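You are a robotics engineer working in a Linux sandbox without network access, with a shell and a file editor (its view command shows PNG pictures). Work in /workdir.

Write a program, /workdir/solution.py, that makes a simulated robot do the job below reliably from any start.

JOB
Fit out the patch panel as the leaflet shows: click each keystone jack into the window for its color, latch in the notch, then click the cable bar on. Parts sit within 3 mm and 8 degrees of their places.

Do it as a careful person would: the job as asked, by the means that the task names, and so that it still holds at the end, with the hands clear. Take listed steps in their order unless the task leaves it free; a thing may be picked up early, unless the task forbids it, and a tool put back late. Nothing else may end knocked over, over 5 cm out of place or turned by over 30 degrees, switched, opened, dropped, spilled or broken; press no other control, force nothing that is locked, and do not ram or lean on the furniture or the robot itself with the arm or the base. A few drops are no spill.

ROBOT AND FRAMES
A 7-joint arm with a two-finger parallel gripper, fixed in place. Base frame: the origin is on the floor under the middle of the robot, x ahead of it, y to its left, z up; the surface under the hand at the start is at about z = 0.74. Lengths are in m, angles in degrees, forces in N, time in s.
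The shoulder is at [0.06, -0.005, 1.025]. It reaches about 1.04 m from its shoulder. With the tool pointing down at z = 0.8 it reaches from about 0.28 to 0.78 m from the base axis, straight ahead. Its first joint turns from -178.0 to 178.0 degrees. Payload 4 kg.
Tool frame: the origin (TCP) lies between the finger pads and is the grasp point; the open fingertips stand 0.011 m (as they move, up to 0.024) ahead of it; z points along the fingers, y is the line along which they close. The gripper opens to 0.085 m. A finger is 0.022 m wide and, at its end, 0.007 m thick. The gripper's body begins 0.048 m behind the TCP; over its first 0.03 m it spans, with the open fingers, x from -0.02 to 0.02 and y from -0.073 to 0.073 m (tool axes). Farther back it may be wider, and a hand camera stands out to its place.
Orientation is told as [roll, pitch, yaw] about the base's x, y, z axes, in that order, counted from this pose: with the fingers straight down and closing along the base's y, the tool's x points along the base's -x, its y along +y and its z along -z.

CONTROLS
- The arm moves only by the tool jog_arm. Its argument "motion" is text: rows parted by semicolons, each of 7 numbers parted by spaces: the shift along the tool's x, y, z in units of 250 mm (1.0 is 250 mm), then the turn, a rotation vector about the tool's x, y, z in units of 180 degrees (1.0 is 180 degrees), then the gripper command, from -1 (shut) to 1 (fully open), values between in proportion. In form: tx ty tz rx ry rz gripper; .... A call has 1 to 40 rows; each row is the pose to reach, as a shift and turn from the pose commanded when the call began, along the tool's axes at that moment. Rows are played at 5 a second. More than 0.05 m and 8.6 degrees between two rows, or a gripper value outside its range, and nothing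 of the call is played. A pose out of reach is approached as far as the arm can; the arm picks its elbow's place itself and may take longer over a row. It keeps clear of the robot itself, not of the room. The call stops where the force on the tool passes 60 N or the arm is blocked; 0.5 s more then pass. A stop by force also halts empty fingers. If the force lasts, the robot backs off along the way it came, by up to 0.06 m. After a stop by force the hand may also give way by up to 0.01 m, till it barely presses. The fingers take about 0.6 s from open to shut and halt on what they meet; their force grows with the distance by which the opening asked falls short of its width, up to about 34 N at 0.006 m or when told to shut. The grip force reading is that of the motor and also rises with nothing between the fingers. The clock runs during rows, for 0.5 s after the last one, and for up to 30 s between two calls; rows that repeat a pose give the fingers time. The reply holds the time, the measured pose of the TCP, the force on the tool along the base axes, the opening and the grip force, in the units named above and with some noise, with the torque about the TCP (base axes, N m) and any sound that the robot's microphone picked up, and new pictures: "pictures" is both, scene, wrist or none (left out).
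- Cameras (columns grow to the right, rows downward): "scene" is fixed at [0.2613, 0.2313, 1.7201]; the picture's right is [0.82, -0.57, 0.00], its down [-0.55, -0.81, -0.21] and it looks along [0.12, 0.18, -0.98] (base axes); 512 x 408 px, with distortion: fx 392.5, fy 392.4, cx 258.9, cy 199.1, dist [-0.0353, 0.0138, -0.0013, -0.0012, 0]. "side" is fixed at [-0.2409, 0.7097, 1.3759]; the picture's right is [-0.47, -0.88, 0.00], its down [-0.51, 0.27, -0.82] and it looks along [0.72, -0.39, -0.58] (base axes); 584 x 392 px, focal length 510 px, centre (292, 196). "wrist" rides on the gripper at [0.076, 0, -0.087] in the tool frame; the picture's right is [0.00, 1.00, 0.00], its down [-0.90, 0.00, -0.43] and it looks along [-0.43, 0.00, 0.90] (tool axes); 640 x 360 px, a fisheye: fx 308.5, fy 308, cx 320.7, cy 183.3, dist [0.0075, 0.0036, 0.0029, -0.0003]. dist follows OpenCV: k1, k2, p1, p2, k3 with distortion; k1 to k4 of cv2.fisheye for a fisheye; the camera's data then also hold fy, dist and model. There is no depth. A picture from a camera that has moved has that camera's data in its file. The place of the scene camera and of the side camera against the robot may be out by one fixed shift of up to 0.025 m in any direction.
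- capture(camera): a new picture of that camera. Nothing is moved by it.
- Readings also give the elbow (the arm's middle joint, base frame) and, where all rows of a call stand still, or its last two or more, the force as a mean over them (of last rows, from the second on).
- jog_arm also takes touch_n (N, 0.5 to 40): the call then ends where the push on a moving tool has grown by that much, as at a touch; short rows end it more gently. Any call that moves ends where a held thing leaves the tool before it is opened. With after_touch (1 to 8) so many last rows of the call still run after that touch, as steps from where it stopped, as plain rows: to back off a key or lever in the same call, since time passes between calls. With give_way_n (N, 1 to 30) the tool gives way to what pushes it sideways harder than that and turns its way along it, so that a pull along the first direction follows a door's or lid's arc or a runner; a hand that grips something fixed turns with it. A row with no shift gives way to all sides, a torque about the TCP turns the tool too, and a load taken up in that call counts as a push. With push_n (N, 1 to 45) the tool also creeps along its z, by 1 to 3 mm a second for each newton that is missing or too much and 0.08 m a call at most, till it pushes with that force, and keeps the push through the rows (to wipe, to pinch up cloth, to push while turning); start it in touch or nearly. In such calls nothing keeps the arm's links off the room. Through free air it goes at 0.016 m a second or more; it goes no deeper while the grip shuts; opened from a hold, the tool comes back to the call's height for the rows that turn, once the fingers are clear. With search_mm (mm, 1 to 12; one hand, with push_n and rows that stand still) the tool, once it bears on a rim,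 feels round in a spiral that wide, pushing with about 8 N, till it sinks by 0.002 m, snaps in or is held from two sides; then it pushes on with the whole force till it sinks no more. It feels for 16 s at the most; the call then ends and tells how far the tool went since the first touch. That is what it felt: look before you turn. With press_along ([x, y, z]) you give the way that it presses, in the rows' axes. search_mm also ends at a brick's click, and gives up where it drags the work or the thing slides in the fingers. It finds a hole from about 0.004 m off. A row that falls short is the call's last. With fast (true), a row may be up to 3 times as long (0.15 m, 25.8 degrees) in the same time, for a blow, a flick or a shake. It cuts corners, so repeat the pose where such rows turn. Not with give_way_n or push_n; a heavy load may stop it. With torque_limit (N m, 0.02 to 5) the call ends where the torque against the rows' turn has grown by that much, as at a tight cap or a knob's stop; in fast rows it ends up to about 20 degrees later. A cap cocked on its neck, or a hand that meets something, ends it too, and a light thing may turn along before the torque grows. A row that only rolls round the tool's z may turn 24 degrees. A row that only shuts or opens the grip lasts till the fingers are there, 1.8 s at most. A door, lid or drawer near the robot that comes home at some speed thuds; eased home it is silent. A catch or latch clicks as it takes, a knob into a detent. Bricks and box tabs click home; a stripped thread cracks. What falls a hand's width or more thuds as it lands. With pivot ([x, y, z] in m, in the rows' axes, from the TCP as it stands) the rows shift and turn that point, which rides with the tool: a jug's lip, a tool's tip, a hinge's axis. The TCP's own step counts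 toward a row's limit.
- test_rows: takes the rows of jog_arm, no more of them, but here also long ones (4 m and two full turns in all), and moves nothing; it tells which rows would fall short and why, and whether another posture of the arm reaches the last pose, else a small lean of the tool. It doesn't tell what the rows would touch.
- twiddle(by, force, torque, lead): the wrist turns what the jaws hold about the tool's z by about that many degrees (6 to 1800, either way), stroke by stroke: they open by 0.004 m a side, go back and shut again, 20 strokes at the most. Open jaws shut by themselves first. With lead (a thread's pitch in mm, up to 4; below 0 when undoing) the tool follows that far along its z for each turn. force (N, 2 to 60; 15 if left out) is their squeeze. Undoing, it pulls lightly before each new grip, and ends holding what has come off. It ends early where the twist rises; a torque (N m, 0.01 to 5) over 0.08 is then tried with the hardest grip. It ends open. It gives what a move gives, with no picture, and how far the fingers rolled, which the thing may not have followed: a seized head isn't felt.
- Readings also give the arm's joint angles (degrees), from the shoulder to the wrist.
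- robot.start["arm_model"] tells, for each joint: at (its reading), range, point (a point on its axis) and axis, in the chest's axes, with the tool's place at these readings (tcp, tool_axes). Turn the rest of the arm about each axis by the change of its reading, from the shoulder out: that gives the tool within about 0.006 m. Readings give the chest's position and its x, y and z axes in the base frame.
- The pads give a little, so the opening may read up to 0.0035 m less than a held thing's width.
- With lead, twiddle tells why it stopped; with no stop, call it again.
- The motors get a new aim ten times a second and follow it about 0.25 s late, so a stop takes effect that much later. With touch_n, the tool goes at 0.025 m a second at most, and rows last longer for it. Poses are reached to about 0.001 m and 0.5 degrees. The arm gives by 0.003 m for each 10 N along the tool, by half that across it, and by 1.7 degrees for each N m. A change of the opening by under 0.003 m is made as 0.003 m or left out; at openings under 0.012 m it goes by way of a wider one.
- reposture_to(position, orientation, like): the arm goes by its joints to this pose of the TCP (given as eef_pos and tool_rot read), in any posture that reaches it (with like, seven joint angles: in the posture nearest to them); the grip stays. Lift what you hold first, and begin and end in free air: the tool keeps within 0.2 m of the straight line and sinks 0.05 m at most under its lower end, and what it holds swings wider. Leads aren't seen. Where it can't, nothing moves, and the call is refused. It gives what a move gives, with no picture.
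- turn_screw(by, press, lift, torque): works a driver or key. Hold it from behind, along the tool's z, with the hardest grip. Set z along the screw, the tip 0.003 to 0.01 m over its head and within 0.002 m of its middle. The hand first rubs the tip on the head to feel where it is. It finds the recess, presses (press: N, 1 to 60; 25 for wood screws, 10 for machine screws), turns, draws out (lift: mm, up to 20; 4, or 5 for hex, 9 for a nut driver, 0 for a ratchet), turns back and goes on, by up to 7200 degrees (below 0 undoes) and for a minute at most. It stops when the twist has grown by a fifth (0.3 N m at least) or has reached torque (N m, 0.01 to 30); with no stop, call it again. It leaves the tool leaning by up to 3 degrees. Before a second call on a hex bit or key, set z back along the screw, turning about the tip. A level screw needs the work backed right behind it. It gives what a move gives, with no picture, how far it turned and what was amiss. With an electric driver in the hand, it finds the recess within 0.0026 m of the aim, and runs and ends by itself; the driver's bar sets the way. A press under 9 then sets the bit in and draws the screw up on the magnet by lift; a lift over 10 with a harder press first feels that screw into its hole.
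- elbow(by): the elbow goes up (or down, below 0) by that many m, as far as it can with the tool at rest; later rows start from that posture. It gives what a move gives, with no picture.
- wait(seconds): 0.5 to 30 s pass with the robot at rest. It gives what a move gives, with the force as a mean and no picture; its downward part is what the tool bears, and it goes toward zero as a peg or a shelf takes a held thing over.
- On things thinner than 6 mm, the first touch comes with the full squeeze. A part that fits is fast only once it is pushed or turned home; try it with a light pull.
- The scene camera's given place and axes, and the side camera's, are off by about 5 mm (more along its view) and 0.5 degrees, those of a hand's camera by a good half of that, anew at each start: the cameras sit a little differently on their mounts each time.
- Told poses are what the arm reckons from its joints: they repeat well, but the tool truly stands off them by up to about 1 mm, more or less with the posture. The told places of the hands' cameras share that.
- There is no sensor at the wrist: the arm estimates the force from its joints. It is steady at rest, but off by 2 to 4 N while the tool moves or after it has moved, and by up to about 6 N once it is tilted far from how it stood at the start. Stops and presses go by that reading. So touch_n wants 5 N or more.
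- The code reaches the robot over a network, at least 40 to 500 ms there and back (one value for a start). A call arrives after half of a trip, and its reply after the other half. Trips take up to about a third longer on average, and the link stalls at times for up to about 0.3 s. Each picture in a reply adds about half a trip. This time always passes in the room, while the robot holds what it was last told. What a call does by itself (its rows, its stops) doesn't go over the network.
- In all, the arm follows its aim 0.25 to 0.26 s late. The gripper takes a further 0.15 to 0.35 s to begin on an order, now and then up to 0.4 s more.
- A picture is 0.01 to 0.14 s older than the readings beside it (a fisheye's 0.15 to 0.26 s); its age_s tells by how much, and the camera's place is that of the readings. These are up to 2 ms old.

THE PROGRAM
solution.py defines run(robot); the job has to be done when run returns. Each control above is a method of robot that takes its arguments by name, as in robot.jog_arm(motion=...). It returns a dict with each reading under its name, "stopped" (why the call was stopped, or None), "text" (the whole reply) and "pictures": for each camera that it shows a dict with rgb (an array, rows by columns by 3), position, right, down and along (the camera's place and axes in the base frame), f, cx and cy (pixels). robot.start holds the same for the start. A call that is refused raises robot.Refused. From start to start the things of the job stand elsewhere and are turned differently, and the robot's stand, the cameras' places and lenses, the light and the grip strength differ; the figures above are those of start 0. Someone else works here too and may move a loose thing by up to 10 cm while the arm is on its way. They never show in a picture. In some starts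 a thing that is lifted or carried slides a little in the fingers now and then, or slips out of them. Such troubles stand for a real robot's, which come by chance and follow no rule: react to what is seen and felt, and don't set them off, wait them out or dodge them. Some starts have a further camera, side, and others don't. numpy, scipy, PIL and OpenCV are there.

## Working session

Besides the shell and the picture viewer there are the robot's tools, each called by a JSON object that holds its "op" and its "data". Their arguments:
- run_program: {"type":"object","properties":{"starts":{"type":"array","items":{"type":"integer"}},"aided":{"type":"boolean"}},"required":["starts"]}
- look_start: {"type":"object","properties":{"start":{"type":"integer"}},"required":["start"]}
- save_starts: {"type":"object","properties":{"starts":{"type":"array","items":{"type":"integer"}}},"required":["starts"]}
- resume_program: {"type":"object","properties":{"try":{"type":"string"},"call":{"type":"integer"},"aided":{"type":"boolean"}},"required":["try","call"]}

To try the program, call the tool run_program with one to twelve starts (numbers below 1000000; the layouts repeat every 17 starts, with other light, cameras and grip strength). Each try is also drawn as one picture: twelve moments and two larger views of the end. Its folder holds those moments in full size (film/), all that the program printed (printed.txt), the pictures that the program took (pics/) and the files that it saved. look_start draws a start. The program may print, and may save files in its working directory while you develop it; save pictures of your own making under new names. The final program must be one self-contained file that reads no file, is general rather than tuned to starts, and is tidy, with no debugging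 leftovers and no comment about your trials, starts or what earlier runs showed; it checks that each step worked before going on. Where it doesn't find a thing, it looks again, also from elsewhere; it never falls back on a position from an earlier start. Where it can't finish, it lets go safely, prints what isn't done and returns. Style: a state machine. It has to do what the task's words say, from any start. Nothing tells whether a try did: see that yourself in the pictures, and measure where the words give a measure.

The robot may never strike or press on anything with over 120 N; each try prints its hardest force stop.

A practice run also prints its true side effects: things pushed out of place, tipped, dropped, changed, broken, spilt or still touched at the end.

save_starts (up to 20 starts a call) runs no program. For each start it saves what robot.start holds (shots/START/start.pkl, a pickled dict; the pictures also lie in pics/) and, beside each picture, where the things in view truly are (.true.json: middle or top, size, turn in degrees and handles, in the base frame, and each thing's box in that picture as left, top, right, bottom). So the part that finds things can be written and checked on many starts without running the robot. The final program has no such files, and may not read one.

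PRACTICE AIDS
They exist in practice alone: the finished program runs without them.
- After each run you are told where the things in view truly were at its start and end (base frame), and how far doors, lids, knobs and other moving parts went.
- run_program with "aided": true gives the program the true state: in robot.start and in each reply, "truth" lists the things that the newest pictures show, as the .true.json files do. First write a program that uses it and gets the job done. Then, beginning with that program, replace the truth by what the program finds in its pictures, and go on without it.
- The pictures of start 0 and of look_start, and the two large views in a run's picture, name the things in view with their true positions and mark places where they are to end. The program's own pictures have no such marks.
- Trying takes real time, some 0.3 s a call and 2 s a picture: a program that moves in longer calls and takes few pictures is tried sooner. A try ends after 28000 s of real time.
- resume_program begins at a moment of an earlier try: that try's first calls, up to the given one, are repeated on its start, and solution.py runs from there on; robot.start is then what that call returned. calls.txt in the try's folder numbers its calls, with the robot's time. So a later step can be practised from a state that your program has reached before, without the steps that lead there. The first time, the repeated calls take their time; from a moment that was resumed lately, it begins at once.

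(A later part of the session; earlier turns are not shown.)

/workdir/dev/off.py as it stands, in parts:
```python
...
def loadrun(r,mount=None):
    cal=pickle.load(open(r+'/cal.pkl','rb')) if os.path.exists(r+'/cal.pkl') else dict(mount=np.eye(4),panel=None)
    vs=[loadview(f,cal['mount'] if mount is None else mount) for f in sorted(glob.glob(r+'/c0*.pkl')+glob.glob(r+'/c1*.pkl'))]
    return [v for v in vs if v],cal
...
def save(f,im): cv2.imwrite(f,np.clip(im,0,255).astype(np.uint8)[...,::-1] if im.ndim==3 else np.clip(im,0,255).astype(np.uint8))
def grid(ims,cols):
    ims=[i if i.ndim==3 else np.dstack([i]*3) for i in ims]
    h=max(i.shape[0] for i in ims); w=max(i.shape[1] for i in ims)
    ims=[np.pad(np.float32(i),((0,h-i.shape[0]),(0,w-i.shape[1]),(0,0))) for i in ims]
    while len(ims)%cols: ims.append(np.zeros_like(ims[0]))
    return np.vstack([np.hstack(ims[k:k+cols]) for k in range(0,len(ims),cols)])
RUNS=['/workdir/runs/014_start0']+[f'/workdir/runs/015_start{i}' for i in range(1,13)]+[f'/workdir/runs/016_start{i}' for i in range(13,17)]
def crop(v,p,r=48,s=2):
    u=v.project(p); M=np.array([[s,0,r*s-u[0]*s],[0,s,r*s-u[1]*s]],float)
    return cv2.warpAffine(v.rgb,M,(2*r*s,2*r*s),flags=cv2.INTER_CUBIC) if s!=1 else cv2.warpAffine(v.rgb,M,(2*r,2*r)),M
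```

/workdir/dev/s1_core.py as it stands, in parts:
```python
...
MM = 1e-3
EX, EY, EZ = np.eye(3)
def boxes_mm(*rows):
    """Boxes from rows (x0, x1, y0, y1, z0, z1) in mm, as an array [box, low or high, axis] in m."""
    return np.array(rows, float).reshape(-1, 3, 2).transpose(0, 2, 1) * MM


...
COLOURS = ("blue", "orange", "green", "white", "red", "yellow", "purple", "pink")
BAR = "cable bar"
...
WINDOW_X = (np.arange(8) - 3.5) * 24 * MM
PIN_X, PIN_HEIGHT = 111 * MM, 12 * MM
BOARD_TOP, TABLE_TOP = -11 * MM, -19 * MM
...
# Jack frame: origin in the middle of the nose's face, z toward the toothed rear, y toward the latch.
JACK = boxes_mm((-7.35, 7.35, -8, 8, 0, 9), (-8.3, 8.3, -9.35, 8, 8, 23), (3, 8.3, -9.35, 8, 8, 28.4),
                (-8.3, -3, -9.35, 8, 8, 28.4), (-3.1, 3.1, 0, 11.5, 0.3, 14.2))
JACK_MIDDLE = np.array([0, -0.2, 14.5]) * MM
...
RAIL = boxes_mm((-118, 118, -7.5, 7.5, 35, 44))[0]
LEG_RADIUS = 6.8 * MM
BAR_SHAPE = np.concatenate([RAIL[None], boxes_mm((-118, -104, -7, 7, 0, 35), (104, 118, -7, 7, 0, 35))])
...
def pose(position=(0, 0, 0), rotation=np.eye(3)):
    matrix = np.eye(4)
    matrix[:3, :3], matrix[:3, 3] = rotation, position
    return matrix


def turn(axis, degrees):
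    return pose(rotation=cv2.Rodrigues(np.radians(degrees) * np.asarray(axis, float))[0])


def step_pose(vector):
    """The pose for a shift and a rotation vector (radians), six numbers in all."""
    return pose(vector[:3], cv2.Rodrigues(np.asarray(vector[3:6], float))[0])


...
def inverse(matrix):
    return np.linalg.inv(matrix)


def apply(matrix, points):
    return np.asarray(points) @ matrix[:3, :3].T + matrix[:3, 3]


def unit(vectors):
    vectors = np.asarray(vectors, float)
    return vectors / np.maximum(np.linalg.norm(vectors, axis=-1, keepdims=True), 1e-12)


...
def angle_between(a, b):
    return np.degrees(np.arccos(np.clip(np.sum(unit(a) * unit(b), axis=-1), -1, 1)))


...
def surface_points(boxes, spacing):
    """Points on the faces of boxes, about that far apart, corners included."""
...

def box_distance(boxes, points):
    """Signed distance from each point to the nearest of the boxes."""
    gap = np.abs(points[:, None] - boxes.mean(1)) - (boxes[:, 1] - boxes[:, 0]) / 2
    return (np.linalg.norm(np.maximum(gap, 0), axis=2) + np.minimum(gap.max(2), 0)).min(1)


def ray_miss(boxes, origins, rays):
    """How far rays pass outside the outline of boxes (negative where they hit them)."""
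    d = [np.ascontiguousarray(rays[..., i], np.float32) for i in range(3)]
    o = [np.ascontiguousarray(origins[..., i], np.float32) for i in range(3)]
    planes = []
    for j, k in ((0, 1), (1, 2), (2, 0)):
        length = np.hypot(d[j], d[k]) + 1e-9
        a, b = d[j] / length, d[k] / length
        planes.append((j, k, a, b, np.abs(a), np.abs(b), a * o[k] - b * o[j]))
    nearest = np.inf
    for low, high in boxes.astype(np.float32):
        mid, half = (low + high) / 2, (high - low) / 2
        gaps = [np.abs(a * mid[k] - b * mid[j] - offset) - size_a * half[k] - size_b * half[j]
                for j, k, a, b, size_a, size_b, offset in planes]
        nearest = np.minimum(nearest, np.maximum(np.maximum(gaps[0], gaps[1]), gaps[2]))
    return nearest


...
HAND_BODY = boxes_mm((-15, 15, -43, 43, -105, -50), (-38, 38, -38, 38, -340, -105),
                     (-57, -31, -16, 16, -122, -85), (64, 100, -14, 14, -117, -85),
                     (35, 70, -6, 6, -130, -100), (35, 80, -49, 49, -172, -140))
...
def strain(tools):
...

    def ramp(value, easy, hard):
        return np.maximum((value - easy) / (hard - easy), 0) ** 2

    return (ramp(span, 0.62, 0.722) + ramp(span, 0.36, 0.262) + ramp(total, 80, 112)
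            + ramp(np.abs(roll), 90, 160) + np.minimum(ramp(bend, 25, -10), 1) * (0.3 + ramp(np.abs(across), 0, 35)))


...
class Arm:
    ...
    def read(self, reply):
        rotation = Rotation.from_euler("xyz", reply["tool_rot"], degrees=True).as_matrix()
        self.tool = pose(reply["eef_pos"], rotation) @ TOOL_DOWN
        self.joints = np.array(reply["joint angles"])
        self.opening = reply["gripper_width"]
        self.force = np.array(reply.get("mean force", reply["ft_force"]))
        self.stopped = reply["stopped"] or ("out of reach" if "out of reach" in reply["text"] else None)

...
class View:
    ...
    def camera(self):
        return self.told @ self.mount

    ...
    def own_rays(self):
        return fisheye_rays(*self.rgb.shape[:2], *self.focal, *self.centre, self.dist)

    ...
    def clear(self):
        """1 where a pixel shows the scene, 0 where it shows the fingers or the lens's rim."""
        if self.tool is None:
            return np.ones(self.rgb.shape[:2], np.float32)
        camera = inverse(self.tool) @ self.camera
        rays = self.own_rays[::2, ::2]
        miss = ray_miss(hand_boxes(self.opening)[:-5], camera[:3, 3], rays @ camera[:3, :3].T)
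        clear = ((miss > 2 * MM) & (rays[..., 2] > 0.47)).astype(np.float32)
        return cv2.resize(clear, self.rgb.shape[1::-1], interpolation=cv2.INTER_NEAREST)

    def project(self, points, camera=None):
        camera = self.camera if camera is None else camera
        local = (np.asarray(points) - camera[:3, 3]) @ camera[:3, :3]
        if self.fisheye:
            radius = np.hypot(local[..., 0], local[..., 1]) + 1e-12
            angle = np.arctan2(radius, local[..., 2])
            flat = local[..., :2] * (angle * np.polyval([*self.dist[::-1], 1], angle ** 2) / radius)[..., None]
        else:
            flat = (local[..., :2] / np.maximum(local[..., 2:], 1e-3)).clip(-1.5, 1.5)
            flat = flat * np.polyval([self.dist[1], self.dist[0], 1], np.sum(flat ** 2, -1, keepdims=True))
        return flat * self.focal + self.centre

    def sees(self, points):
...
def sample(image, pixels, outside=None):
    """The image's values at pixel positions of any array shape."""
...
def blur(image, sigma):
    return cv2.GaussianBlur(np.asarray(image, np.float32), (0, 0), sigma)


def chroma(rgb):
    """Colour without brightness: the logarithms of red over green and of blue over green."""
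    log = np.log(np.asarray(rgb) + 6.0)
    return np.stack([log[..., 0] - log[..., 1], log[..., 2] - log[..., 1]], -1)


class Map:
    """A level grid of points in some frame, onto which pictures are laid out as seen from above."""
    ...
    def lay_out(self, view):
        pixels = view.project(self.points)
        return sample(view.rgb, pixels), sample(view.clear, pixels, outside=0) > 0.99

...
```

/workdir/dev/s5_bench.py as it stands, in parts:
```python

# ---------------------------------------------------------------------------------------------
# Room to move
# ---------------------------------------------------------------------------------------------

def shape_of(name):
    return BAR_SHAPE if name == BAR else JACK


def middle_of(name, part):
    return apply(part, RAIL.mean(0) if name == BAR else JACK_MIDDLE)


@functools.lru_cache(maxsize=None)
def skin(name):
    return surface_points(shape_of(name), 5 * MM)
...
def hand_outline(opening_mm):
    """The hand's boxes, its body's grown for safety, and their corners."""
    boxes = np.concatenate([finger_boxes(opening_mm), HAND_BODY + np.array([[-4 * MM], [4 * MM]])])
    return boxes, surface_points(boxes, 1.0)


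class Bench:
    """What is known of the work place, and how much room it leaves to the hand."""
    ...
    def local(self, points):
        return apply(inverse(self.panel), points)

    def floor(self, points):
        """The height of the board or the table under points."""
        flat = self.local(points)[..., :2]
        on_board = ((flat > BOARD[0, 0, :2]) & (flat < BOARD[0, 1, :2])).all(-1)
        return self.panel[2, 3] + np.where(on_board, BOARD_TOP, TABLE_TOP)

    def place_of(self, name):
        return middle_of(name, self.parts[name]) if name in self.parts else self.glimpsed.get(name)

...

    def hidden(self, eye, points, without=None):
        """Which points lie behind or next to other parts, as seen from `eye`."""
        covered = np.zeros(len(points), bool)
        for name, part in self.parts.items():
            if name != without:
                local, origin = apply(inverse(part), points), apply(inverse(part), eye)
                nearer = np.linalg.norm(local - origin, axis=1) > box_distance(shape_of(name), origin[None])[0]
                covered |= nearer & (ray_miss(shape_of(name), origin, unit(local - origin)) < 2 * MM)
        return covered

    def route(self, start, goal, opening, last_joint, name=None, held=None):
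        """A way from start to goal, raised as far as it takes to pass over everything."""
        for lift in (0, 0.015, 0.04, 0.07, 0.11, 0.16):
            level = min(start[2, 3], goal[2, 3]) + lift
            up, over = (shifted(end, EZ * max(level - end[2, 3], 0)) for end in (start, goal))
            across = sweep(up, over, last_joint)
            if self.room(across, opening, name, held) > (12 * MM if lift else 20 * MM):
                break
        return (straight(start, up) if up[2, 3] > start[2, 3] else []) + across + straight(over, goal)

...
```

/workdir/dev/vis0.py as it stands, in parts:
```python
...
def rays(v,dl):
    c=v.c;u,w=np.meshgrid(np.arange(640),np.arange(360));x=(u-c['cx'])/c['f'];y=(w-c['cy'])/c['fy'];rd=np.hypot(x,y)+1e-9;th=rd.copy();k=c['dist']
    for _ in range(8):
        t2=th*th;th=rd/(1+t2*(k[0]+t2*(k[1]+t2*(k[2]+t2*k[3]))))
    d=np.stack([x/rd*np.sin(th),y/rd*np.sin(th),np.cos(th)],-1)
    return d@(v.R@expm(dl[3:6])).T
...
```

View /tmp/m.png

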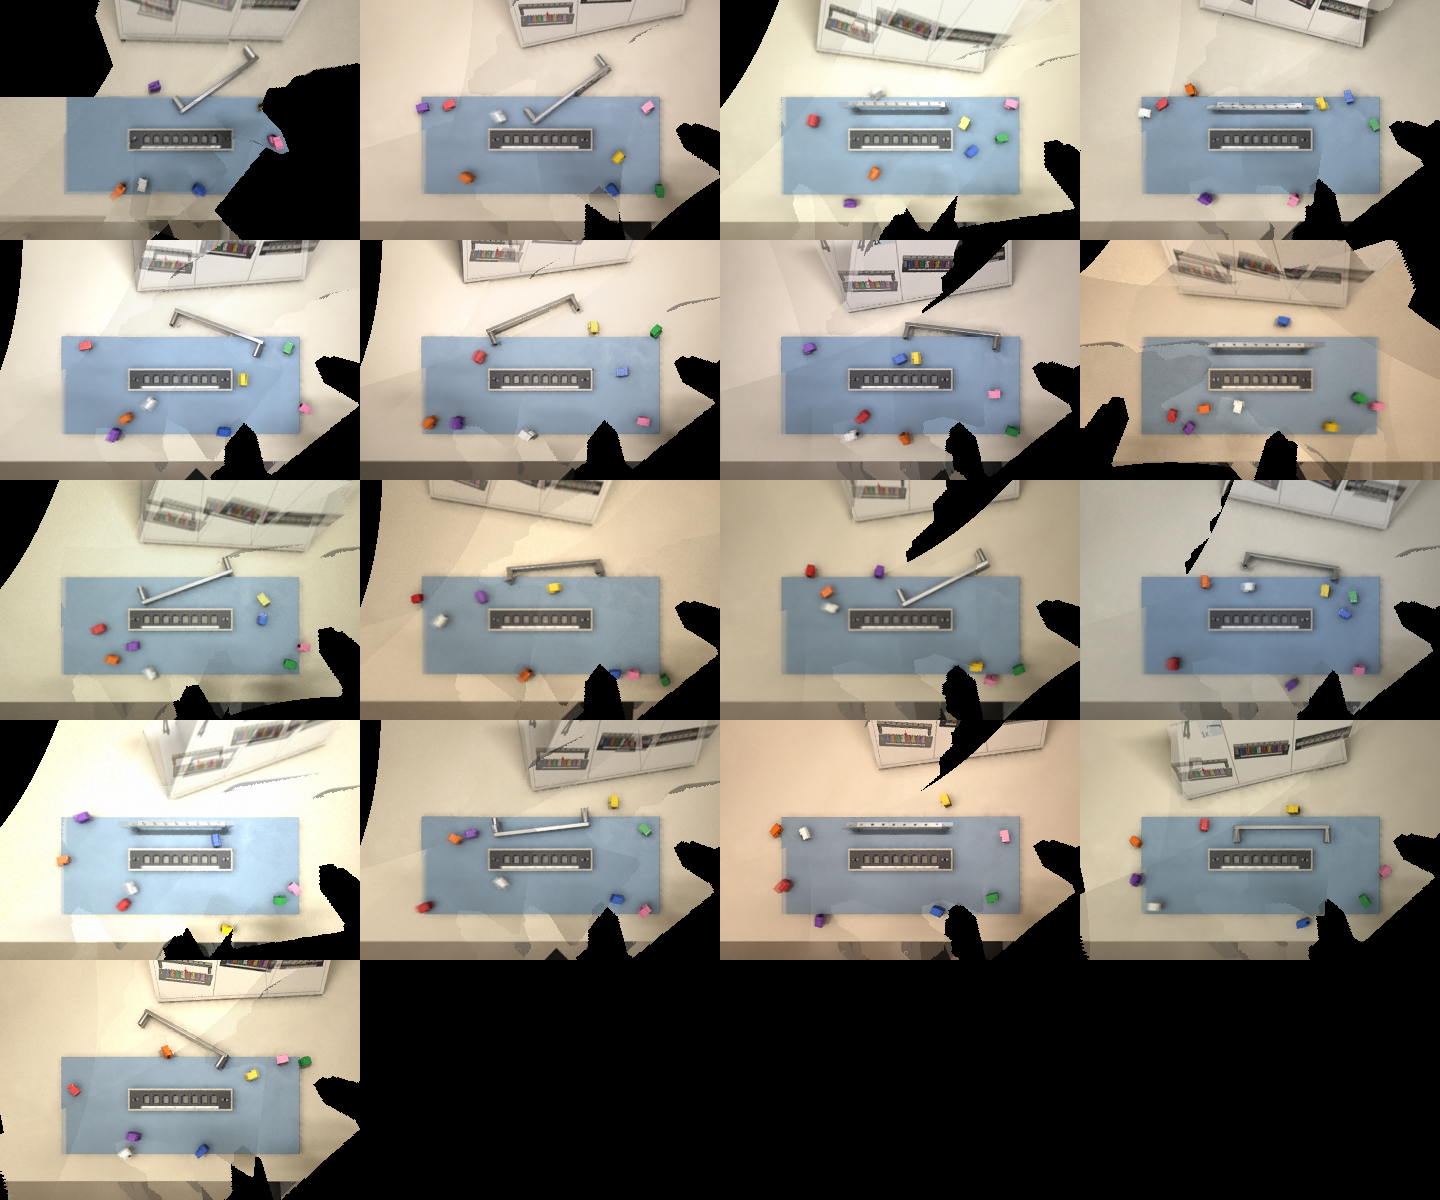

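View /tmp/m2.png

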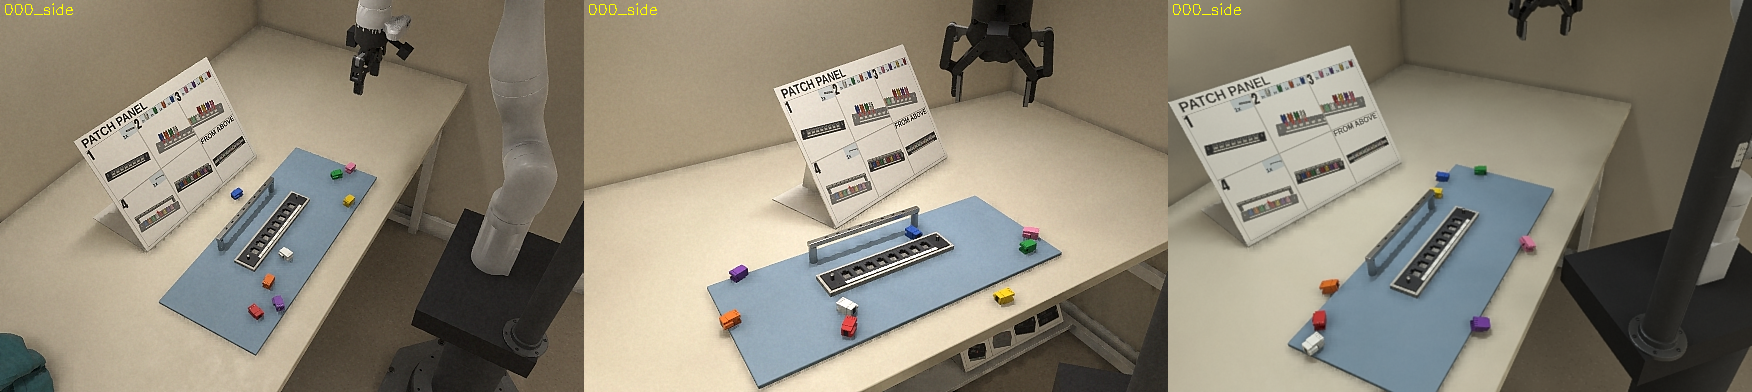

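```bash
cd /workdir; python - <<'E'
s=open('dev/s1_core.py').read()
s=s.replace("""JACK = boxes_mm((-7.35, 7.35, -8, 8, 0, 9), (-8.3, 8.3, -9.35, 8, 8, 23), (3, 8.3, -9.35, 8, 8, 28.4),
                (-8.3, -3, -9.35, 8, 8, 28.4), (-3.1, 3.1, 0, 11.5, 0.3, 14.2))""","""JACK = boxes_mm((-7.35, 7.35, -8, 8, 0, 8), (-8.3, 8.3, -9.35, 8, 8, 23), (3, 8.3, -9.35, 8, 23, 28.4),
                (-8.3, -3, -9.35, 8, 23, 28.4), (-3.1, 3.1, 8, 11.5, 0.3, 14.2))""")
s=s.replace('''    """The pose for a shift and a rotation vector (radians), six numbers in all."""
    return pose(vector[:3], cv2.Rodrigues(np.asarray(vector[3:6], float))[0])
''','''    """The pose for a shift and a rotation vector (radians), six numbers in all; also for rows of them."""
    vector = np.array(vector, float)
    matrix = np.zeros(vector.shape[:-1] + (4, 4)) + np.eye(4)
    matrix[..., :3, :3], matrix[..., :3, 3] = Rotation.from_rotvec(vector[..., 3:]).as_matrix(), vector[..., :3]
    return matrix
''')
s=s.replace('''    return np.asarray(points) @ matrix[:3, :3].T + matrix[:3, 3]
''','''    """Points moved by a pose, or by each of a stack of poses."""
    shift = matrix[:3, 3] if matrix.ndim == 2 else matrix[:, None, :3, 3]
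    return np.asarray(points) @ np.swapaxes(matrix[..., :3, :3], -1, -2) + shift
''')
s=s.replace('''        return cv2.resize(clear, self.rgb.shape[1::-1], interpolation=cv2.INTER_NEAREST)
''','''        clear[-4:] = 0
        return cv2.resize(clear, self.rgb.shape[1::-1], interpolation=cv2.INTER_NEAREST)
''')
s=s.replace('''# ---------------------------------------------------------------------------------------------
# Poses and shapes''','''def shape_of(name):
    return BAR_SHAPE if name == BAR else JACK


def own_middle(name):
    return RAIL.mean(0) if name == BAR else JACK_MIDDLE


# ---------------------------------------------------------------------------------------------
# Poses and shapes''')
s=s.replace('''def ray_miss(boxes''','''def blocked(boxes, points, rays):
    """Whether rays that leave from points run into the boxes."""
    reach = (boxes + np.array([[0.03], [-0.03]]) * MM - points[:, None, None]) / (rays[:, None, None] + 1e-12)
    enter, leave = reach.min(2).max(2), reach.max(2).min(2)
    return ((enter < leave) & (leave > 0)).any(1)


def ramp(value, low, high):
    return np.clip((value - low) / (high - low), 0, 1)


def ray_miss(boxes''')
s=s.replace('''    def ramp(value, easy, hard):
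        return np.maximum((value - easy) / (hard - easy), 0) ** 2

    return (ramp(span, 0.62, 0.722) + ramp(span, 0.36, 0.262) + ramp(total, 80, 112)
            + ramp(np.abs(roll), 90, 160) + np.minimum(ramp(bend, 25, -10), 1) * (0.3 + ramp(np.abs(across), 0, 35)))
''','''    def excess(value, easy, hard):
        return np.maximum((value - easy) / (hard - easy), 0) ** 2

    return (excess(span, 0.62, 0.722) + excess(span, 0.36, 0.262) + excess(total, 80, 112)
            + excess(np.abs(roll), 90, 160) + ramp(bend, 25, -10) ** 2 * (0.3 + excess(np.abs(across), 0, 35)))
''')
s=s.replace('''        local = (np.asarray(points) - camera[:3, 3]) @ camera[:3, :3]
        if self.fisheye:
            radius = np.hypot(local[..., 0], local[..., 1]) + 1e-12
            angle = np.arctan2(radius, local[..., 2])
            flat = local[..., :2] * (angle * np.polyval([*self.dist[::-1], 1], angle ** 2) / radius)[..., None]
        else:
            flat = (local[..., :2] / np.maximum(local[..., 2:], 1e-3)).clip(-1.5, 1.5)
            flat = flat * np.polyval([self.dist[1], self.dist[0], 1], np.sum(flat ** 2, -1, keepdims=True))
        return flat * self.focal + self.centre
''','''        x, y, z = np.tensordot(camera[:3, :3].T, np.asarray(points) - camera[:3, 3], (1, -1))
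        radius = np.sqrt(x * x + y * y) + 1e-12
        if self.fisheye:
            off_axis, terms = np.arctan2(radius, z), self.dist
        else:
            off_axis, terms = np.minimum(radius / np.maximum(z, 1e-3), 1.5), self.dist[:2]
        scale = off_axis * np.polyval([*terms[::-1], 1], off_axis ** 2) / radius
        return np.stack([x * scale * self.focal[0] + self.centre[0], y * scale * self.focal[1] + self.centre[1]], -1)
''')
open('dev/s1_core.py','w').write(s)
s=open('dev/s5_bench.py').read()
s=s.replace('''def shape_of(name):
    return BAR_SHAPE if name == BAR else JACK


def middle_of(name, part):
    return apply(part, RAIL.mean(0) if name == BAR else JACK_MIDDLE)


''','')
s=s.replace("middle_of(name, self.parts[name])","apply(self.parts[name], own_middle(name))")
open('dev/s5_bench.py','w').write(s)
E
cat > dev/s3_jack.py <<'E'


# ---------------------------------------------------------------------------------------------
# Fitting a part's pose to pictures
# ---------------------------------------------------------------------------------------------

# Chroma of the plastics, counted from that of the blue board, so that the camera's cast drops out.
TINTS = {"blue": (-0.27, 0.51), "orange": (0.77, -0.82), "green": (-0.70, -0.77), "white": (0.14, -0.13),
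         "red": (1.14, -0.13), "yellow": (0.29, -1.43), "purple": (0.56, 0.57), "pink": (0.63, 0.10)}
GREY_TINT = np.array([0.09, -0.10])

# Stages of a fit: the probes' distance from an edge, and the picture's blur in pixels.
COARSE, MEDIUM, FINE = (2 * MM, 2.5), (1 * MM, 1.3), (0.55 * MM, 0.6)


def likeness(name, tint):
    """From 0 to 1: how much a tint is that of the named jack."""
    if name == "white":
        return np.exp(-np.sum((tint - TINTS[name]) ** 2, -1) / 0.012)
    own, seen = np.subtract(TINTS[name], GREY_TINT), tint - GREY_TINT
    start = 0.3 if name == "blue" else 0.2
    return ramp(seen @ own / (own @ own), start, start + 0.45) * ramp(angle_between(seen, own), 24, 13)


@functools.lru_cache(maxsize=None)
def box_edges(is_bar):
    """Points along the edges of the jack or of the bar's rail, and the edges' directions."""
    boxes, spacing = (RAIL[None], 3.5 * MM) if is_bar else (JACK, 1.6 * MM)
    points, directions = [], []
    for box, axis, first, second in itertools.product(boxes, range(3), (0, 1), (0, 1)):
        along, across, other = np.roll(np.eye(3), -axis, 0)
        count = round((box[1] - box[0])[axis] / spacing)
        line = np.interp((np.arange(count) + 0.5) / count, (0, 1), box[:, axis])
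        line = line[:, None] * along + box[first] * across + box[second] * other
        filled = sum(box_distance(boxes, line + 0.05 * MM * (a * across + b * other)) < 0
                     for a, b in itertools.product((-1, 1), repeat=2))
        points += list(line[filled % 2 == 1])
        directions += [along] * np.sum(filled % 2 == 1)
    return np.array(points), np.array(directions)


def leg_edges(eye):
    """Points on the outlines of the bar's legs as seen from `eye`, and the outlines' directions."""
    points, directions = [], []
    for x in (-PIN_X, PIN_X):
        facing = unit((eye - x * EX) * (1, 1, 0))
        side = np.cross(EZ, facing)
        for sign, z in itertools.product((-1, 1), np.arange(1, 34, 2) * MM):
            points.append(x * EX + sign * LEG_RADIUS * side + z * EZ)
            directions.append(EZ)
        for angle in np.radians(np.arange(-75, 76 if eye[2] > 0 else 270, 10)):
            spoke = facing * np.cos(angle) + side * np.sin(angle)
            points.append(x * EX + LEG_RADIUS * spoke)
            directions.append(np.cross(EZ, spoke))
    return np.array(points), np.array(directions)


@functools.lru_cache(maxsize=None)
def dark_marks(is_bar):
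    """Pairs of points on a part: one on a dark mark, the other beside it."""
    if is_bar:
        pairs = [((x + 1.5 * a, 1.2 * b, 44), (x + 4.5 * a, 3.5 * b, 44))
                 for x in WINDOW_X / MM for a, b in ((1, 0), (-1, 0), (0, 1), (0, -1))]
    else:
        port = [((4.8 * a, 2.8 * b, 0), (4.8 * a, 5.6 * b, 0)) for a in np.linspace(-1, 1, 8) for b in (-1, 1)]
        slots = [((x, y, z), (x, y + 1.6 * side, z)) for x in (-8.3, 8.3) for y in (-6.8, -2.7, 1.4, 5.5)
                 for z, side in ((24, 1), (25.1, -1), (26.2, 1), (27.3, -1))]
        tab = [((x, y, 15), (x, y, 12.5)) for x, y in ((-2, 11.5), (0, 11.5), (2, 11.5), (-3.1, 9.3), (-3.1, 10.6),
                                                       (3.1, 9.3), (3.1, 10.6))]
        pairs = port + slots + tab
    return np.array(pairs) * MM


@functools.lru_cache(maxsize=4096)
def probes(is_bar, eye, reach):
    """Pairs of points to compare in a picture taken from `eye` (part frame): first across edges, then at marks.

    Also returns for each edge whether its first point (1), its second (-1) or neither lies inside the outline alone.
    """
    eye, boxes = np.array(eye), BAR_SHAPE if is_bar else JACK
    points, directions = box_edges(is_bar)
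    seen = ~blocked(boxes, points, eye - points)
    points, directions = points[seen], directions[seen]
    if is_bar:
        legs, leg_directions = leg_edges(eye)
        seen = ~blocked(RAIL[None], legs, eye - legs)
        points, directions = np.concatenate([points, legs[seen]]), np.concatenate([directions, leg_directions[seen]])
    across = np.cross(directions, unit(eye - points))
    keep = np.linalg.norm(across, axis=1) > np.arange(len(points)) * 0.618 % 1
    pairs = points[keep, None] + unit(across[keep])[:, None] * np.array([[1], [-1]]) * reach
    inside = ray_miss(boxes, eye, unit(pairs - eye)) < 0.05 * MM
    marks = dark_marks(is_bar)
    marks = marks[~blocked(boxes, marks[:, 1], eye - marks[:, 1])]
    return np.concatenate([pairs, marks]), inside[:, 0] * 1.0 - inside[:, 1]


class Evidence:
    """Scores poses of one part against pictures: edges where it has edges, its colour inside, its marks dark."""

    def __init__(self, name, views, board_chroma, cover):
        self.name, self.views = name, views
        self.layers = []
        for view in views:
            colour = 0 * view.clear if name == BAR else likeness(name, chroma(blur(view.rgb, 0.5)) - board_chroma)
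            image, usable = np.dstack([view.rgb, colour]), np.where(cover(view), np.nan, 1)[..., None]
            self.layers.append({stage: np.float32(blur(image, stage[1]) * usable) for stage in (COARSE, MEDIUM, FINE)})
        self.random = np.random.default_rng(0)

    def score(self, poses, stage):
        """A score for each of a stack of poses that are turned much alike; about 1 for a good fit."""
        total, cell = 0, 10 * stage[0]
        for view, layers in zip(self.views, self.layers):
            eye = apply(inverse(poses[0]), view.camera[:3, 3])
            pairs, inside = probes(self.name == BAR, tuple(np.round(eye / cell) * cell), stage[0])
            values = sample(layers[stage], view.project(apply(poses, pairs.reshape(-1, 3))), outside=np.nan)
            step, count = values[:, ::2] - values[:, 1::2], len(inside)
            light = (values[:, ::2, :3] + values[:, 1::2, :3]) @ np.ones(3, np.float32) + 60
            contrast = np.sqrt(step[:, :count, :3] ** 2 @ np.ones(3, np.float32)) / light[:, :count]
            darker = -(step[:, count:, :3] @ np.ones(3, np.float32)) / light[:, count:]
            total += np.nansum(contrast / (contrast + 0.03) - 0.35 + step[:, :count, 3] * inside, 1)
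            total += np.nansum(darker / (np.abs(darker) + 0.08) * 1.5 - 0.2, 1)
        return total / len(self.views) / 100

    def improve(self, part, stage, spread, rounds, bonus=None):
        """Climb from a pose by rounds of random steps, of `spread` along and about the part's own axes."""
        pivot = pose(own_middle(self.name))
        for _ in range(rounds):
            steps = self.random.normal(size=(24, 6)) * spread
            steps = np.concatenate([np.zeros((1, 6)), steps, -steps])
            poses = part @ pivot @ step_pose(steps) @ inverse(pivot)
            scores = self.score(poses, stage) + (bonus(poses) if bonus else 0)
            part = part @ pivot @ step_pose(steps[np.argsort(-scores)[:6]].mean(0)) @ inverse(pivot)
        return float((self.score(part[None], stage) + (bonus(part[None]) if bonus else 0))[0]), part

    def best(self, guesses, spread, keep=(10, 4, 2), bonus=None):
        """The best (score, pose) that grows from guesses (score, pose) as the field narrows and the stages refine."""
        for count, stage, share, rounds in zip((*keep, 1), (COARSE, MEDIUM, FINE, FINE), (1, 0.5, 0.25, 0.1), (5, 5, 5, 8)):
            guesses = sorted(guesses, key=lambda guess: -guess[0])[:count]
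            guesses = [self.improve(part, stage, spread * share, rounds, bonus) for _, part in guesses]
        return guesses[0]


def fit_jack(evidence, place, floor):
    """The score and pose of a jack that rests near a place, on any of its faces or aslant."""
    corners = surface_points(JACK, 1.0)
    faces = (turn(EY, 90), turn(EY, -90), turn(EX, 90), turn(EX, -100), turn(EX, 0), turn(EX, 180))
    shifts = step_pose([(x * MM, y * MM, 0, 0, 0, 0) for x in range(-6, 7, 3) for y in range(-6, 7, 3)])
    guesses = []
    for face in faces:
        found = []
        for angle in range(0, 360, 15):
            parts = shifts @ pose(place) @ turn(EZ, angle) @ face @ pose(-JACK_MIDDLE)
            points = apply(parts, corners)
            parts[:, 2, 3] += (floor(points) - points[..., 2]).mean(1) + points[0, :, 2].mean() - points[0, :, 2].min()
            scores = evidence.score(parts, COARSE)
            found.append((scores.max(), parts[scores.argmax()]))
        guesses += [guess for i, guess in enumerate(found) if guess[0] >= max(found[i - 1][0], found[(i + 1) % 24][0])]
    return evidence.best(guesses, np.array([MM, MM, MM, 0.1, 0.1, 0.12]))
E
cat >> dev/off.py <<'E'
def boardchroma(vs,P):
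    g=Map(P,(-.29,.29),(-.13,.1),BOARD_TOP,.005); bs=[]
    for v in vs[:3]:
        rgb,seen=g.lay_out(v); bs.append(np.median(chroma(rgb[seen]),0))
    return np.median(bs,0)
def overlay(v,name,T,r=40,s=3,at=None):
    im,M=crop(v,apply(T,own_middle(name)) if at is None else at,r,s); im=np.ascontiguousarray(np.clip(im,0,255).astype(np.uint8))
    eye=apply(inverse(T),v.camera[:3,3]); pairs,ins=probes(name==BAR,tuple(eye),.5e-3); n=len(ins)
    for pts,col in ((pairs[:n].mean(1),(0,255,255)),(pairs[n:,0],(255,255,0))):
        for u in v.project(apply(T,pts))@M[:,:2].T+M[:,2]: cv2.circle(im,(int(round(u[0]*8)),int(round(u[1]*8))),6,col,-1,cv2.LINE_AA,3)
    return im
def label(im,t):
    cv2.putText(im,t,(2,12),0,.42,(0,0,0),3); cv2.putText(im,t,(2,12),0,.42,(255,255,255),1); return im
E
cat > /tmp/t.py <<'E'
exec(open('/workdir/dev/off.py').read())
rng=np.random.default_rng(1); ims=[]
for r in RUNS[:3]:
    vs,cal=loadrun(r); P=cal['panel']; b=Bench(P); bc=boardchroma(vs,P)
    for c in COLOURS:
        w=[v for v in vs if v.tag==c]; tr=w[-1].truth[c+' keystone']; t0=time.time()
        ev=Evidence(c,w,bc,lambda v:v.clear<.5)
        s,T=fit_jack(ev,np.array(tr['centre'])+rng.normal(size=3)*.002,b.floor)
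        m=apply(T,[0,.001,.0142]); print(r[-7:],c,round(s,2),np.round((m-tr['centre'])*1e3,1),tr['tilt'],np.round(angle_between(T[:3,:3].T,EZ),1),round(time.time()-t0,1))
        ims+=[label(overlay(v,c,T),'%.2f'%s) for v in w[::2]]
save('/tmp/m.png',grid(ims,8))
E
python /tmp/t.py
```

```text
_start0 blue 0.9 [ 0.8 -1.4  1. ] 90 [ 0.7 90.1 89.3] 0.8
_start0 orange 0.86 [ 0.7 -1.6  0.9] 90 [ 2.5 91.6 88.1] 0.7
_start0 green 0.93 [ 0.8 -1.5  0.9] 90 [ 1.  89.1 89.6] 0.6
_start0 white 0.73 [ 0.5 -1.5  1.2] 90 [ 1.2 88.9 89.6] 0.6
_start0 red 0.93 [ 0.7 -1.5  0.2] 105 [ 89.9 164.8 105.2] 0.7
_start0 yellow 0.89 [ 0.8 -1.6  0.4] 90 [ 3.5 88.2 87. ] 0.5
_start0 purple 0.84 [ 1.  -1.6 -0.3] 90 [89.8  0.6 90.5] 0.6
_start0 pink 0.89 [ 1.1 -1.2  1.1] 90 [ 1.1 89.4 89.1] 0.5
_start1 blue 0.97 [-0.3  2.   1.2] 90 [ 1.1 89.8 88.9] 0.6
_start1 orange 0.85 [-1.1  1.2  0.7] 90 [ 0.6 90.2 89.4] 0.6
_start1 green 1.06 [-0.2  1.4  1. ] 90 [ 0.7 90.7 90.3] 0.6
_start1 white 0.84 [-1.2  1.3  1.8] 90 [ 1.  90.6 90.8] 0.5
_start1 red 0.91 [-0.6  1.8  1.2] 90 [ 0.6 89.8 89.5] 0.5
_start1 yellow 0.88 [-0.9  1.   1.2] 90 [ 1.  89.5 89.2] 0.5
_start1 purple 0.91 [0.3 1.  1.1] 90 [ 0.6 90.2 89.5] 0.6
_start1 pink 0.88 [-0.3  1.7  1.4] 90 [ 1.3 90.5 91.2] 0.5
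_start2 blue 0.91 [ 0.5 -0.7  0.5] 90 [ 0.5 90.5 89.9] 0.5
_start2 orange 0.66 [ 1.9 -4.2  0.4] 90 [176.8  89.   87. ] 0.5
_start2 green 0.85 [ 1.2 -0.9  0.1] 90 [ 1.2 90.2 88.8] 0.5
_start2 white 0.18 [ 0.2 -0.8 -0.8] 69 [157.7 106.9 104.1] 0.5
_start2 red 1.02 [ 0.9 -0.9  0.7] 90 [ 0.4 90.4 90.1] 0.5
_start2 yellow 0.95 [ 0.8 -0.5  0.5] 90 [ 2.2 90.6 87.9] 0.6
_start2 purple 0.99 [ 0.8 -0.8 -0.2] 90 [90.4  1.  90.9] 0.5
_start2 pink 1.02 [ 1.2 -0.9  1. ] 90 [ 0.9 89.1 89.8] 0.5
```

View /tmp/m.png

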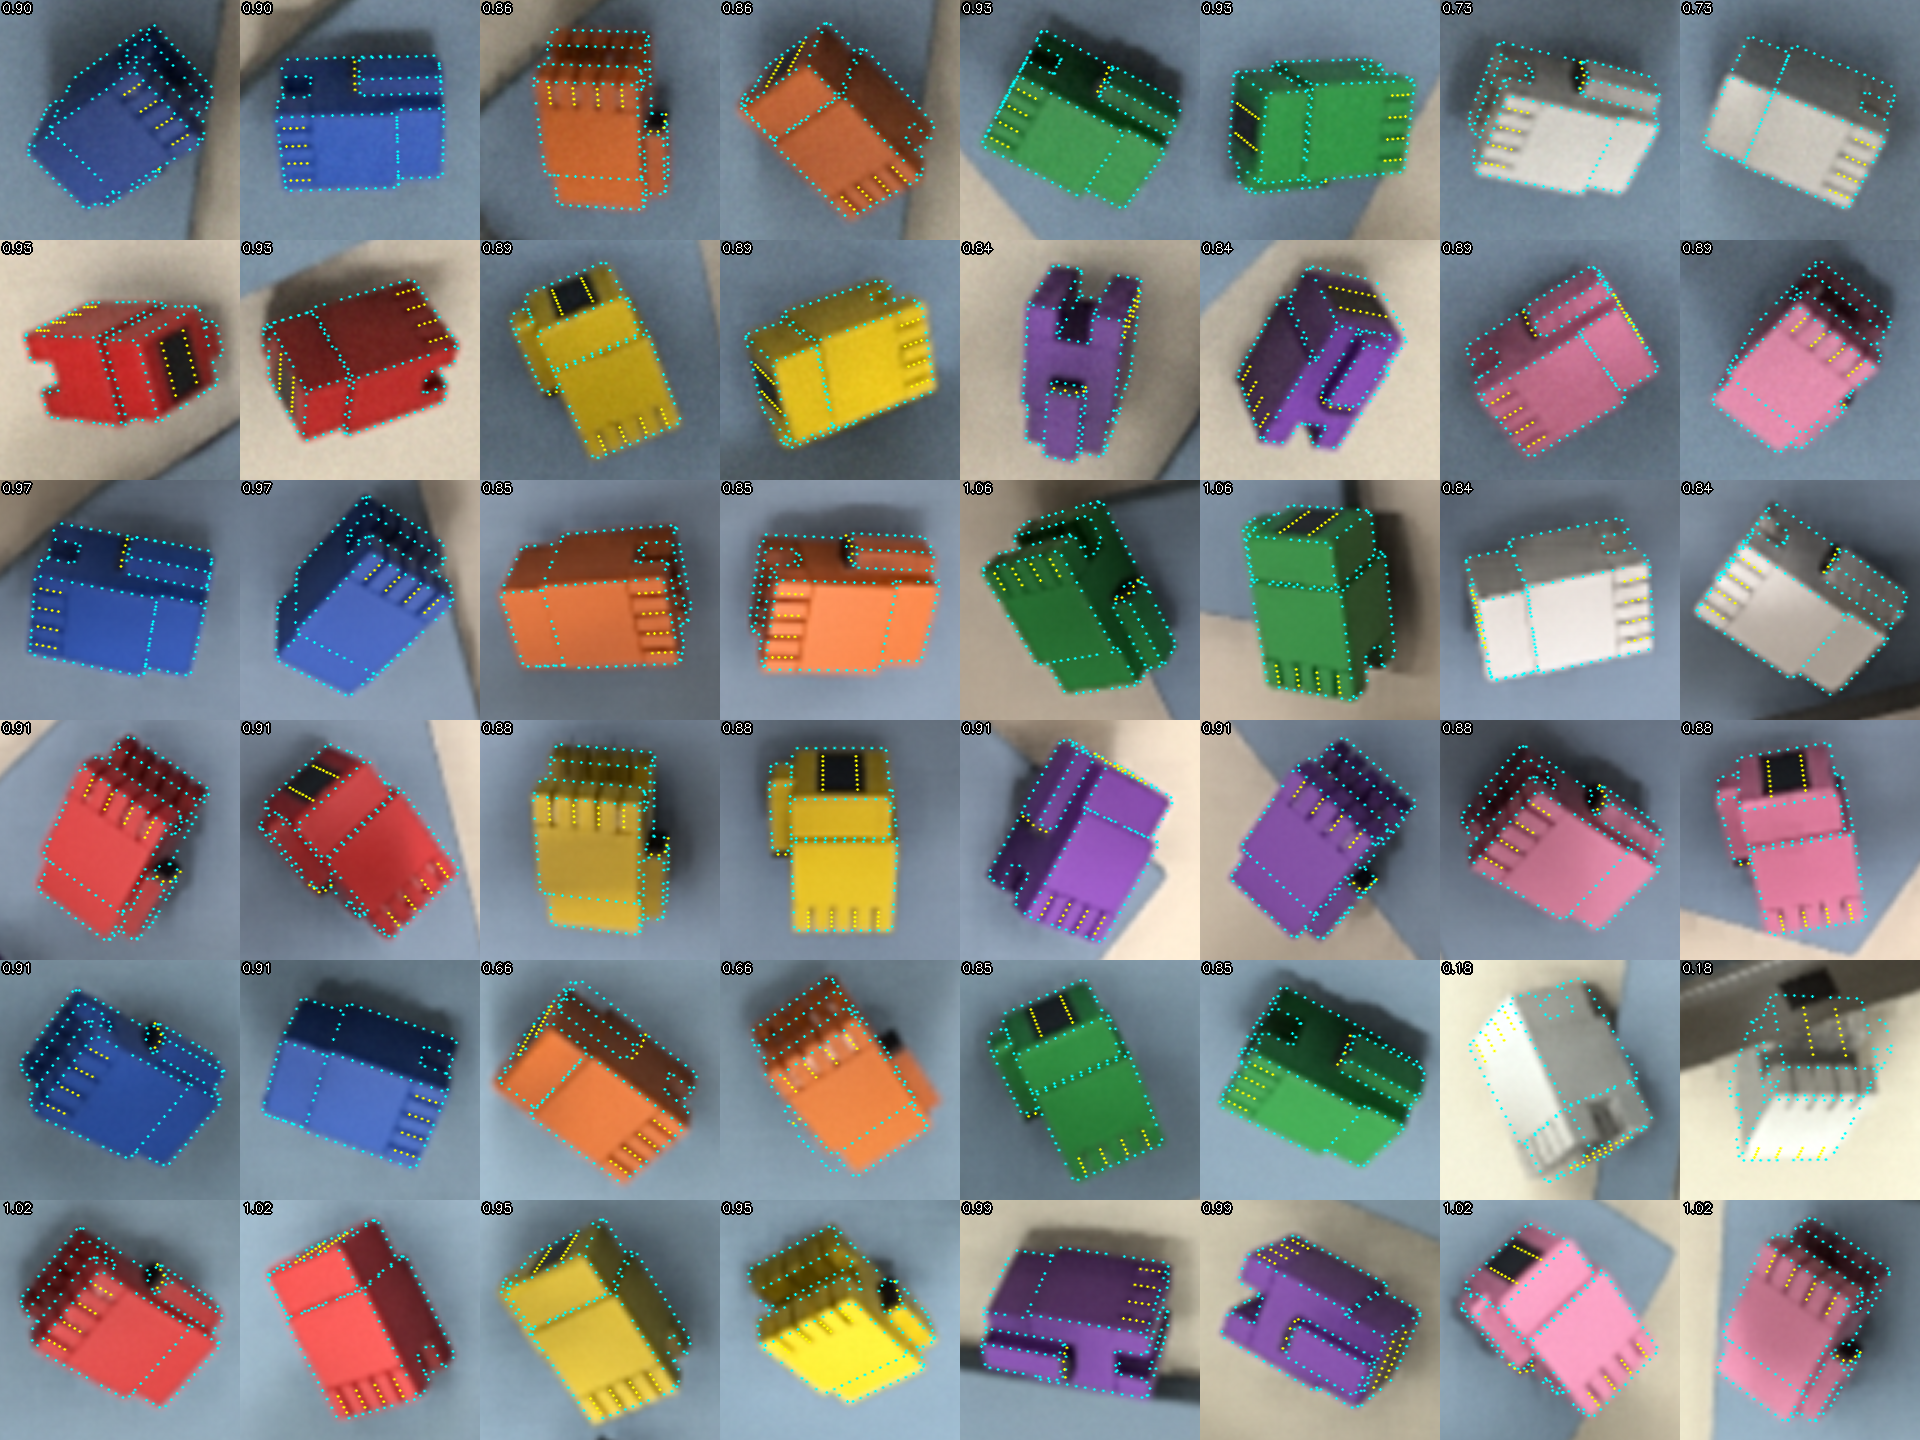

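```bash
cd /workdir; python - <<'E'
s=open('dev/s3_jack.py').read()
i=s.index('    def best(self'); 
s=s[:i]+'''    def narrow(self, guesses, spread, counts, bonus=None):
        """Refine guesses (score, pose) stage by stage, keeping so many of them at each; returns them best first."""
        stages = ((COARSE, 1, 5), (MEDIUM, 0.5, 6), (FINE, 0.25, 5), (FINE, 0.1, 8))
        for count, (stage, share, rounds) in zip(counts, stages):
            if count:
                guesses = [self.improve(part, stage, spread * share, rounds, bonus) for _, part in ranked(guesses)[:count]]
        return ranked(guesses)


def ranked(guesses):
    return sorted(guesses, key=lambda guess: -guess[0])


JACK_SPREAD = np.array([MM, MM, MM, 0.1, 0.1, 0.1])


def fit_jack(evidence, place, floor):
    """The score and pose of a jack that rests near a place, on any of its faces or aslant."""
    corners = surface_points(JACK, 1.0)
    faces = [turn(EY, 90 + slant) @ turn(EZ, 180 * side) for slant in (-22, 0, 22) for side in (0, 1)]
    faces += [turn(EX, angle) for angle in (0, 90, 180, -105)]
    shifts = step_pose([(x * MM, y * MM, 0, 0, 0, 0) for x in range(-6, 7, 3) for y in range(-6, 7, 3)])
    guesses = []
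    for face in faces:
        found = []
        for angle in range(0, 360, 15):
            parts = shifts @ pose(place) @ turn(EZ, angle) @ face @ pose(-JACK_MIDDLE)
            points = apply(parts, corners)
            parts[:, 2, 3] += (floor(points) - points[..., 2]).max(1)
            scores = evidence.score(parts, COARSE)
            found.append((scores.max(), parts[scores.argmax()]))
        guesses += [guess for i, guess in enumerate(found) if guess[0] >= max(found[i - 1][0], found[(i + 1) % 24][0])]
    guesses = evidence.narrow(guesses, JACK_SPREAD, (24, 12, 4))
    body = pose((0, -0.7 * MM, 14.2 * MM))
    twins = [(0, guesses[0][1] @ body @ turn(EY, end) @ turn(EZ, side) @ inverse(body))
             for end in (0, 180) for side in (0, 90, 180, 270)]
    return evidence.narrow(guesses + evidence.narrow(twins[1:], JACK_SPREAD, (0, 7, 3)), JACK_SPREAD, (0, 0, 2, 1))[0]
'''
s=s.replace('''    def __init__(self, name, views, board_chroma, cover):
        self.name, self.views = name, views
        self.layers = []
        for view in views:
            colour = 0 * view.clear if name == BAR else likeness(name, chroma(blur(view.rgb, 0.5)) - board_chroma)
            image, usable = np.dstack([view.rgb, colour]), np.where(cover(view), np.nan, 1)[..., None]
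''','''    def __init__(self, name, views, bench, place):
        self.name, self.views = name, views
        self.layers = []
        for view in views:
            colour = 0 * view.clear if name == BAR else likeness(name, chroma(blur(view.rgb, 0.5)) - bench.chroma)
            eye, rays = view.camera[:3, 3], view.own_rays[2::4, 2::4] @ view.camera[:3, :3].T
            points = eye + rays * (np.linalg.norm(place - eye) - 8 * MM)
            covered = bench.hidden(eye, points.reshape(-1, 3), name).reshape(rays.shape[:2])
            covered = cv2.resize(np.float32(covered), view.clear.shape[::-1]) > 0.5
            image, usable = np.dstack([view.rgb, colour]), np.where(covered | (view.clear == 0), np.nan, 1)[..., None]
''')
open('dev/s3_jack.py','w').write(s)
s=open('dev/s5_bench.py').read()
i=s.index('    def hidden('); j=s.index('    def route(')
s=s[:i]+'''    def hidden(self, eye, points, without=None, margin=1.5 * MM):
        """Which points other parts hide from `eye`, or nearly so."""
        covered = np.zeros(len(points), bool)
        for name, part in self.parts.items():
            if name != without:
                local = apply(inverse(part), points)
                covered |= blocked(grown(shape_of(name), margin), local, apply(inverse(part), eye) - local)
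        return covered

'''+s[j:]
s=s.replace("HAND_BODY + np.array([[-4 * MM], [4 * MM]])","grown(HAND_BODY, 4 * MM)")
open('dev/s5_bench.py','w').write(s)
s=open('dev/s1_core.py').read()
s=s.replace("(boxes + np.array([[0.03], [-0.03]]) * MM - points[:, None, None])","(grown(boxes, -0.03 * MM) - points[:, None, None])")
s=s.replace('''def box_distance(''','''def grown(boxes, margin):
    return boxes + np.array([[-margin], [margin]])


def box_distance(''')
open('dev/s1_core.py','w').write(s)
E
cat > /tmp/t.py <<'E'
exec(open('/workdir/dev/off.py').read())
from multiprocessing import Pool
cv2.setNumThreads(1)
def one(k):
    r=RUNS[k]; rng=np.random.default_rng(k); out=[]
    vs,cal=loadrun(r); P=cal['panel']; b=Bench(P); b.chroma=boardchroma(vs,P)
    tb=pickle.load(open(r+'/truth.pkl','rb'))[BAR]
    if tb['tilt']<10: b.parts[BAR]=pose(tb['centre'])@turn(EZ,tb['yaw'])@pose((0,0,-.022))
    for c in COLOURS:
        w=[v for v in vs if v.tag==c]; tr=w[-1].truth[c+' keystone']; t0=time.time(); p=np.array(tr['centre'])+rng.normal(size=3)*.002
        ev=Evidence(c,w,b,p)
        s,T=fit_jack(ev,p,b.floor)
        m=apply(T,[0,.001,.0142]); a=angle_between(T[:3,:3].T,EZ); e=(m-tr['centre'])*1e3
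        out.append(dict(k=k,c=c,s=s,T=T,e=e,a=a,tilt=tr['tilt'],t=time.time()-t0,ims=[label(overlay(v,c,T,36,2),'%d %.2f'%(k,s)) for v in w]))
    return out
if __name__=='__main__':
    R=sum(Pool(2).map(one,range(17)),[]); pickle.dump(R,open('/tmp/jf.pkl','wb')); ims=[]
    for k in range(17):
        Q=[x for x in R if x['k']==k]; med=np.median([x['e'] for x in Q],0)
        print(k,np.round(med,1),[round(x['s'],2) for x in Q],round(np.mean([x['t'] for x in Q]),1))
        for x in Q:
            if np.linalg.norm(x['e']-med)>1.5 or abs(x['a'][2]-x['tilt'])>3.5 or x['s']<.55:
                print('    ',x['c'],round(x['s'],2),np.round(x['e']-med,1),x['tilt'],np.round(x['a'],1)); ims+=x['ims']
    save('/tmp/m.png',grid(ims,9))
E
OMP_NUM_THREADS=1 python /tmp/t.py
```

```text
0 [ 0.8 -1.5  0.9] [0.81, 0.86, 1.01, 0.73, 0.93, 0.89, 0.84, 0.89] 1.4
1 [-0.5  1.4  1.2] [0.98, 0.86, 1.05, 0.84, 0.91, 0.88, 0.91, 0.88] 1.2
2 [ 1.  -0.9  0.5] [0.91, 0.89, 0.86, 0.36, 1.01, 0.95, 1.0, 1.02] 1.2
     white 0.36 [ 0.1  0.  -0. ] 69 [ 28.  107.6  68.9]
3 [-2.  -0.2  1.7] [0.87, 0.97, 0.8, 0.72, 0.15, 0.98, 0.85, 0.91] 1.4
     white 0.72 [ 1.2 -1.  -0.1] 90 [ 0.8 89.7 89.3]
     red 0.15 [-0.5  0.3 -1.5] 90 [ 6.  91.9 84.3]
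4 [-1.7  0.6 -0.1] [0.94, 0.94, 1.11, 0.81, 1.03, 0.87, 0.98, 0.82] 1.2
5 [1.2 0.2 0.6] [1.05, 0.96, 1.09, 0.7, 1.07, 0.9, 0.98, 1.02] 1.2
6 [-1.4  0.9  0.6] [1.03, 0.95, 1.1, 0.79, 1.18, 1.04, 1.0, 1.03] 1.2
7 [1.4 0.2 0.8] [0.76, 0.78, 1.0, 0.88, 1.02, 0.05, 0.83, 0.87] 1.3
     yellow 0.05 [ 0.5  0.1 -0.5] 90 [ 2.6 90.1 87.4]
8 [0.  1.5 0.5] [0.87, 0.83, 0.92, 0.67, 0.95, 0.87, 0.81, 0.91] 1.2
9 [-0.8 -1.1  2. ] [0.74, 0.75, 0.7, 0.66, 0.8, 0.73, 0.78, 0.66] 1.2
10 [ 0.2 -0.8 -0.3] [0.95, 0.83, 0.89, 0.78, 0.97, 0.85, 0.85, 0.69] 1.2
11 [1.1 0.7 0.6] [0.87, 0.82, 0.86, 0.69, 0.98, 0.76, 0.89, 0.9] 1.3
12 [1.1 0.6 0.8] [0.36, 0.74, 0.9, 0.68, 0.95, 0.89, 0.87, 0.99] 1.3
     blue 0.36 [-0.4 -0.2  0.1] 90 [ 1.7 89.3 88.5]
13 [0.8 0.9 0. ] [1.03, 0.96, 1.0, 0.76, 1.04, 0.88, 0.94, 0.97] 1.2
14 [1.3 0.6 0.3] [1.02, 1.08, 0.99, 0.86, 1.1, 1.03, 0.99, 1.1] 1.3
     orange 1.08 [ 0.1  0.5 -1.7] 73 [22.4 76.4 72.5]
15 [-0.8 -1.   0.7] [0.75, 0.92, 0.94, 0.8, 1.11, 0.87, 0.91, 0.8] 1.3
16 [ 0.9 -0.3  0.7] [0.98, 1.01, 1.02, 0.8, 1.08, 0.88, 0.96, 1.01] 1.3
```

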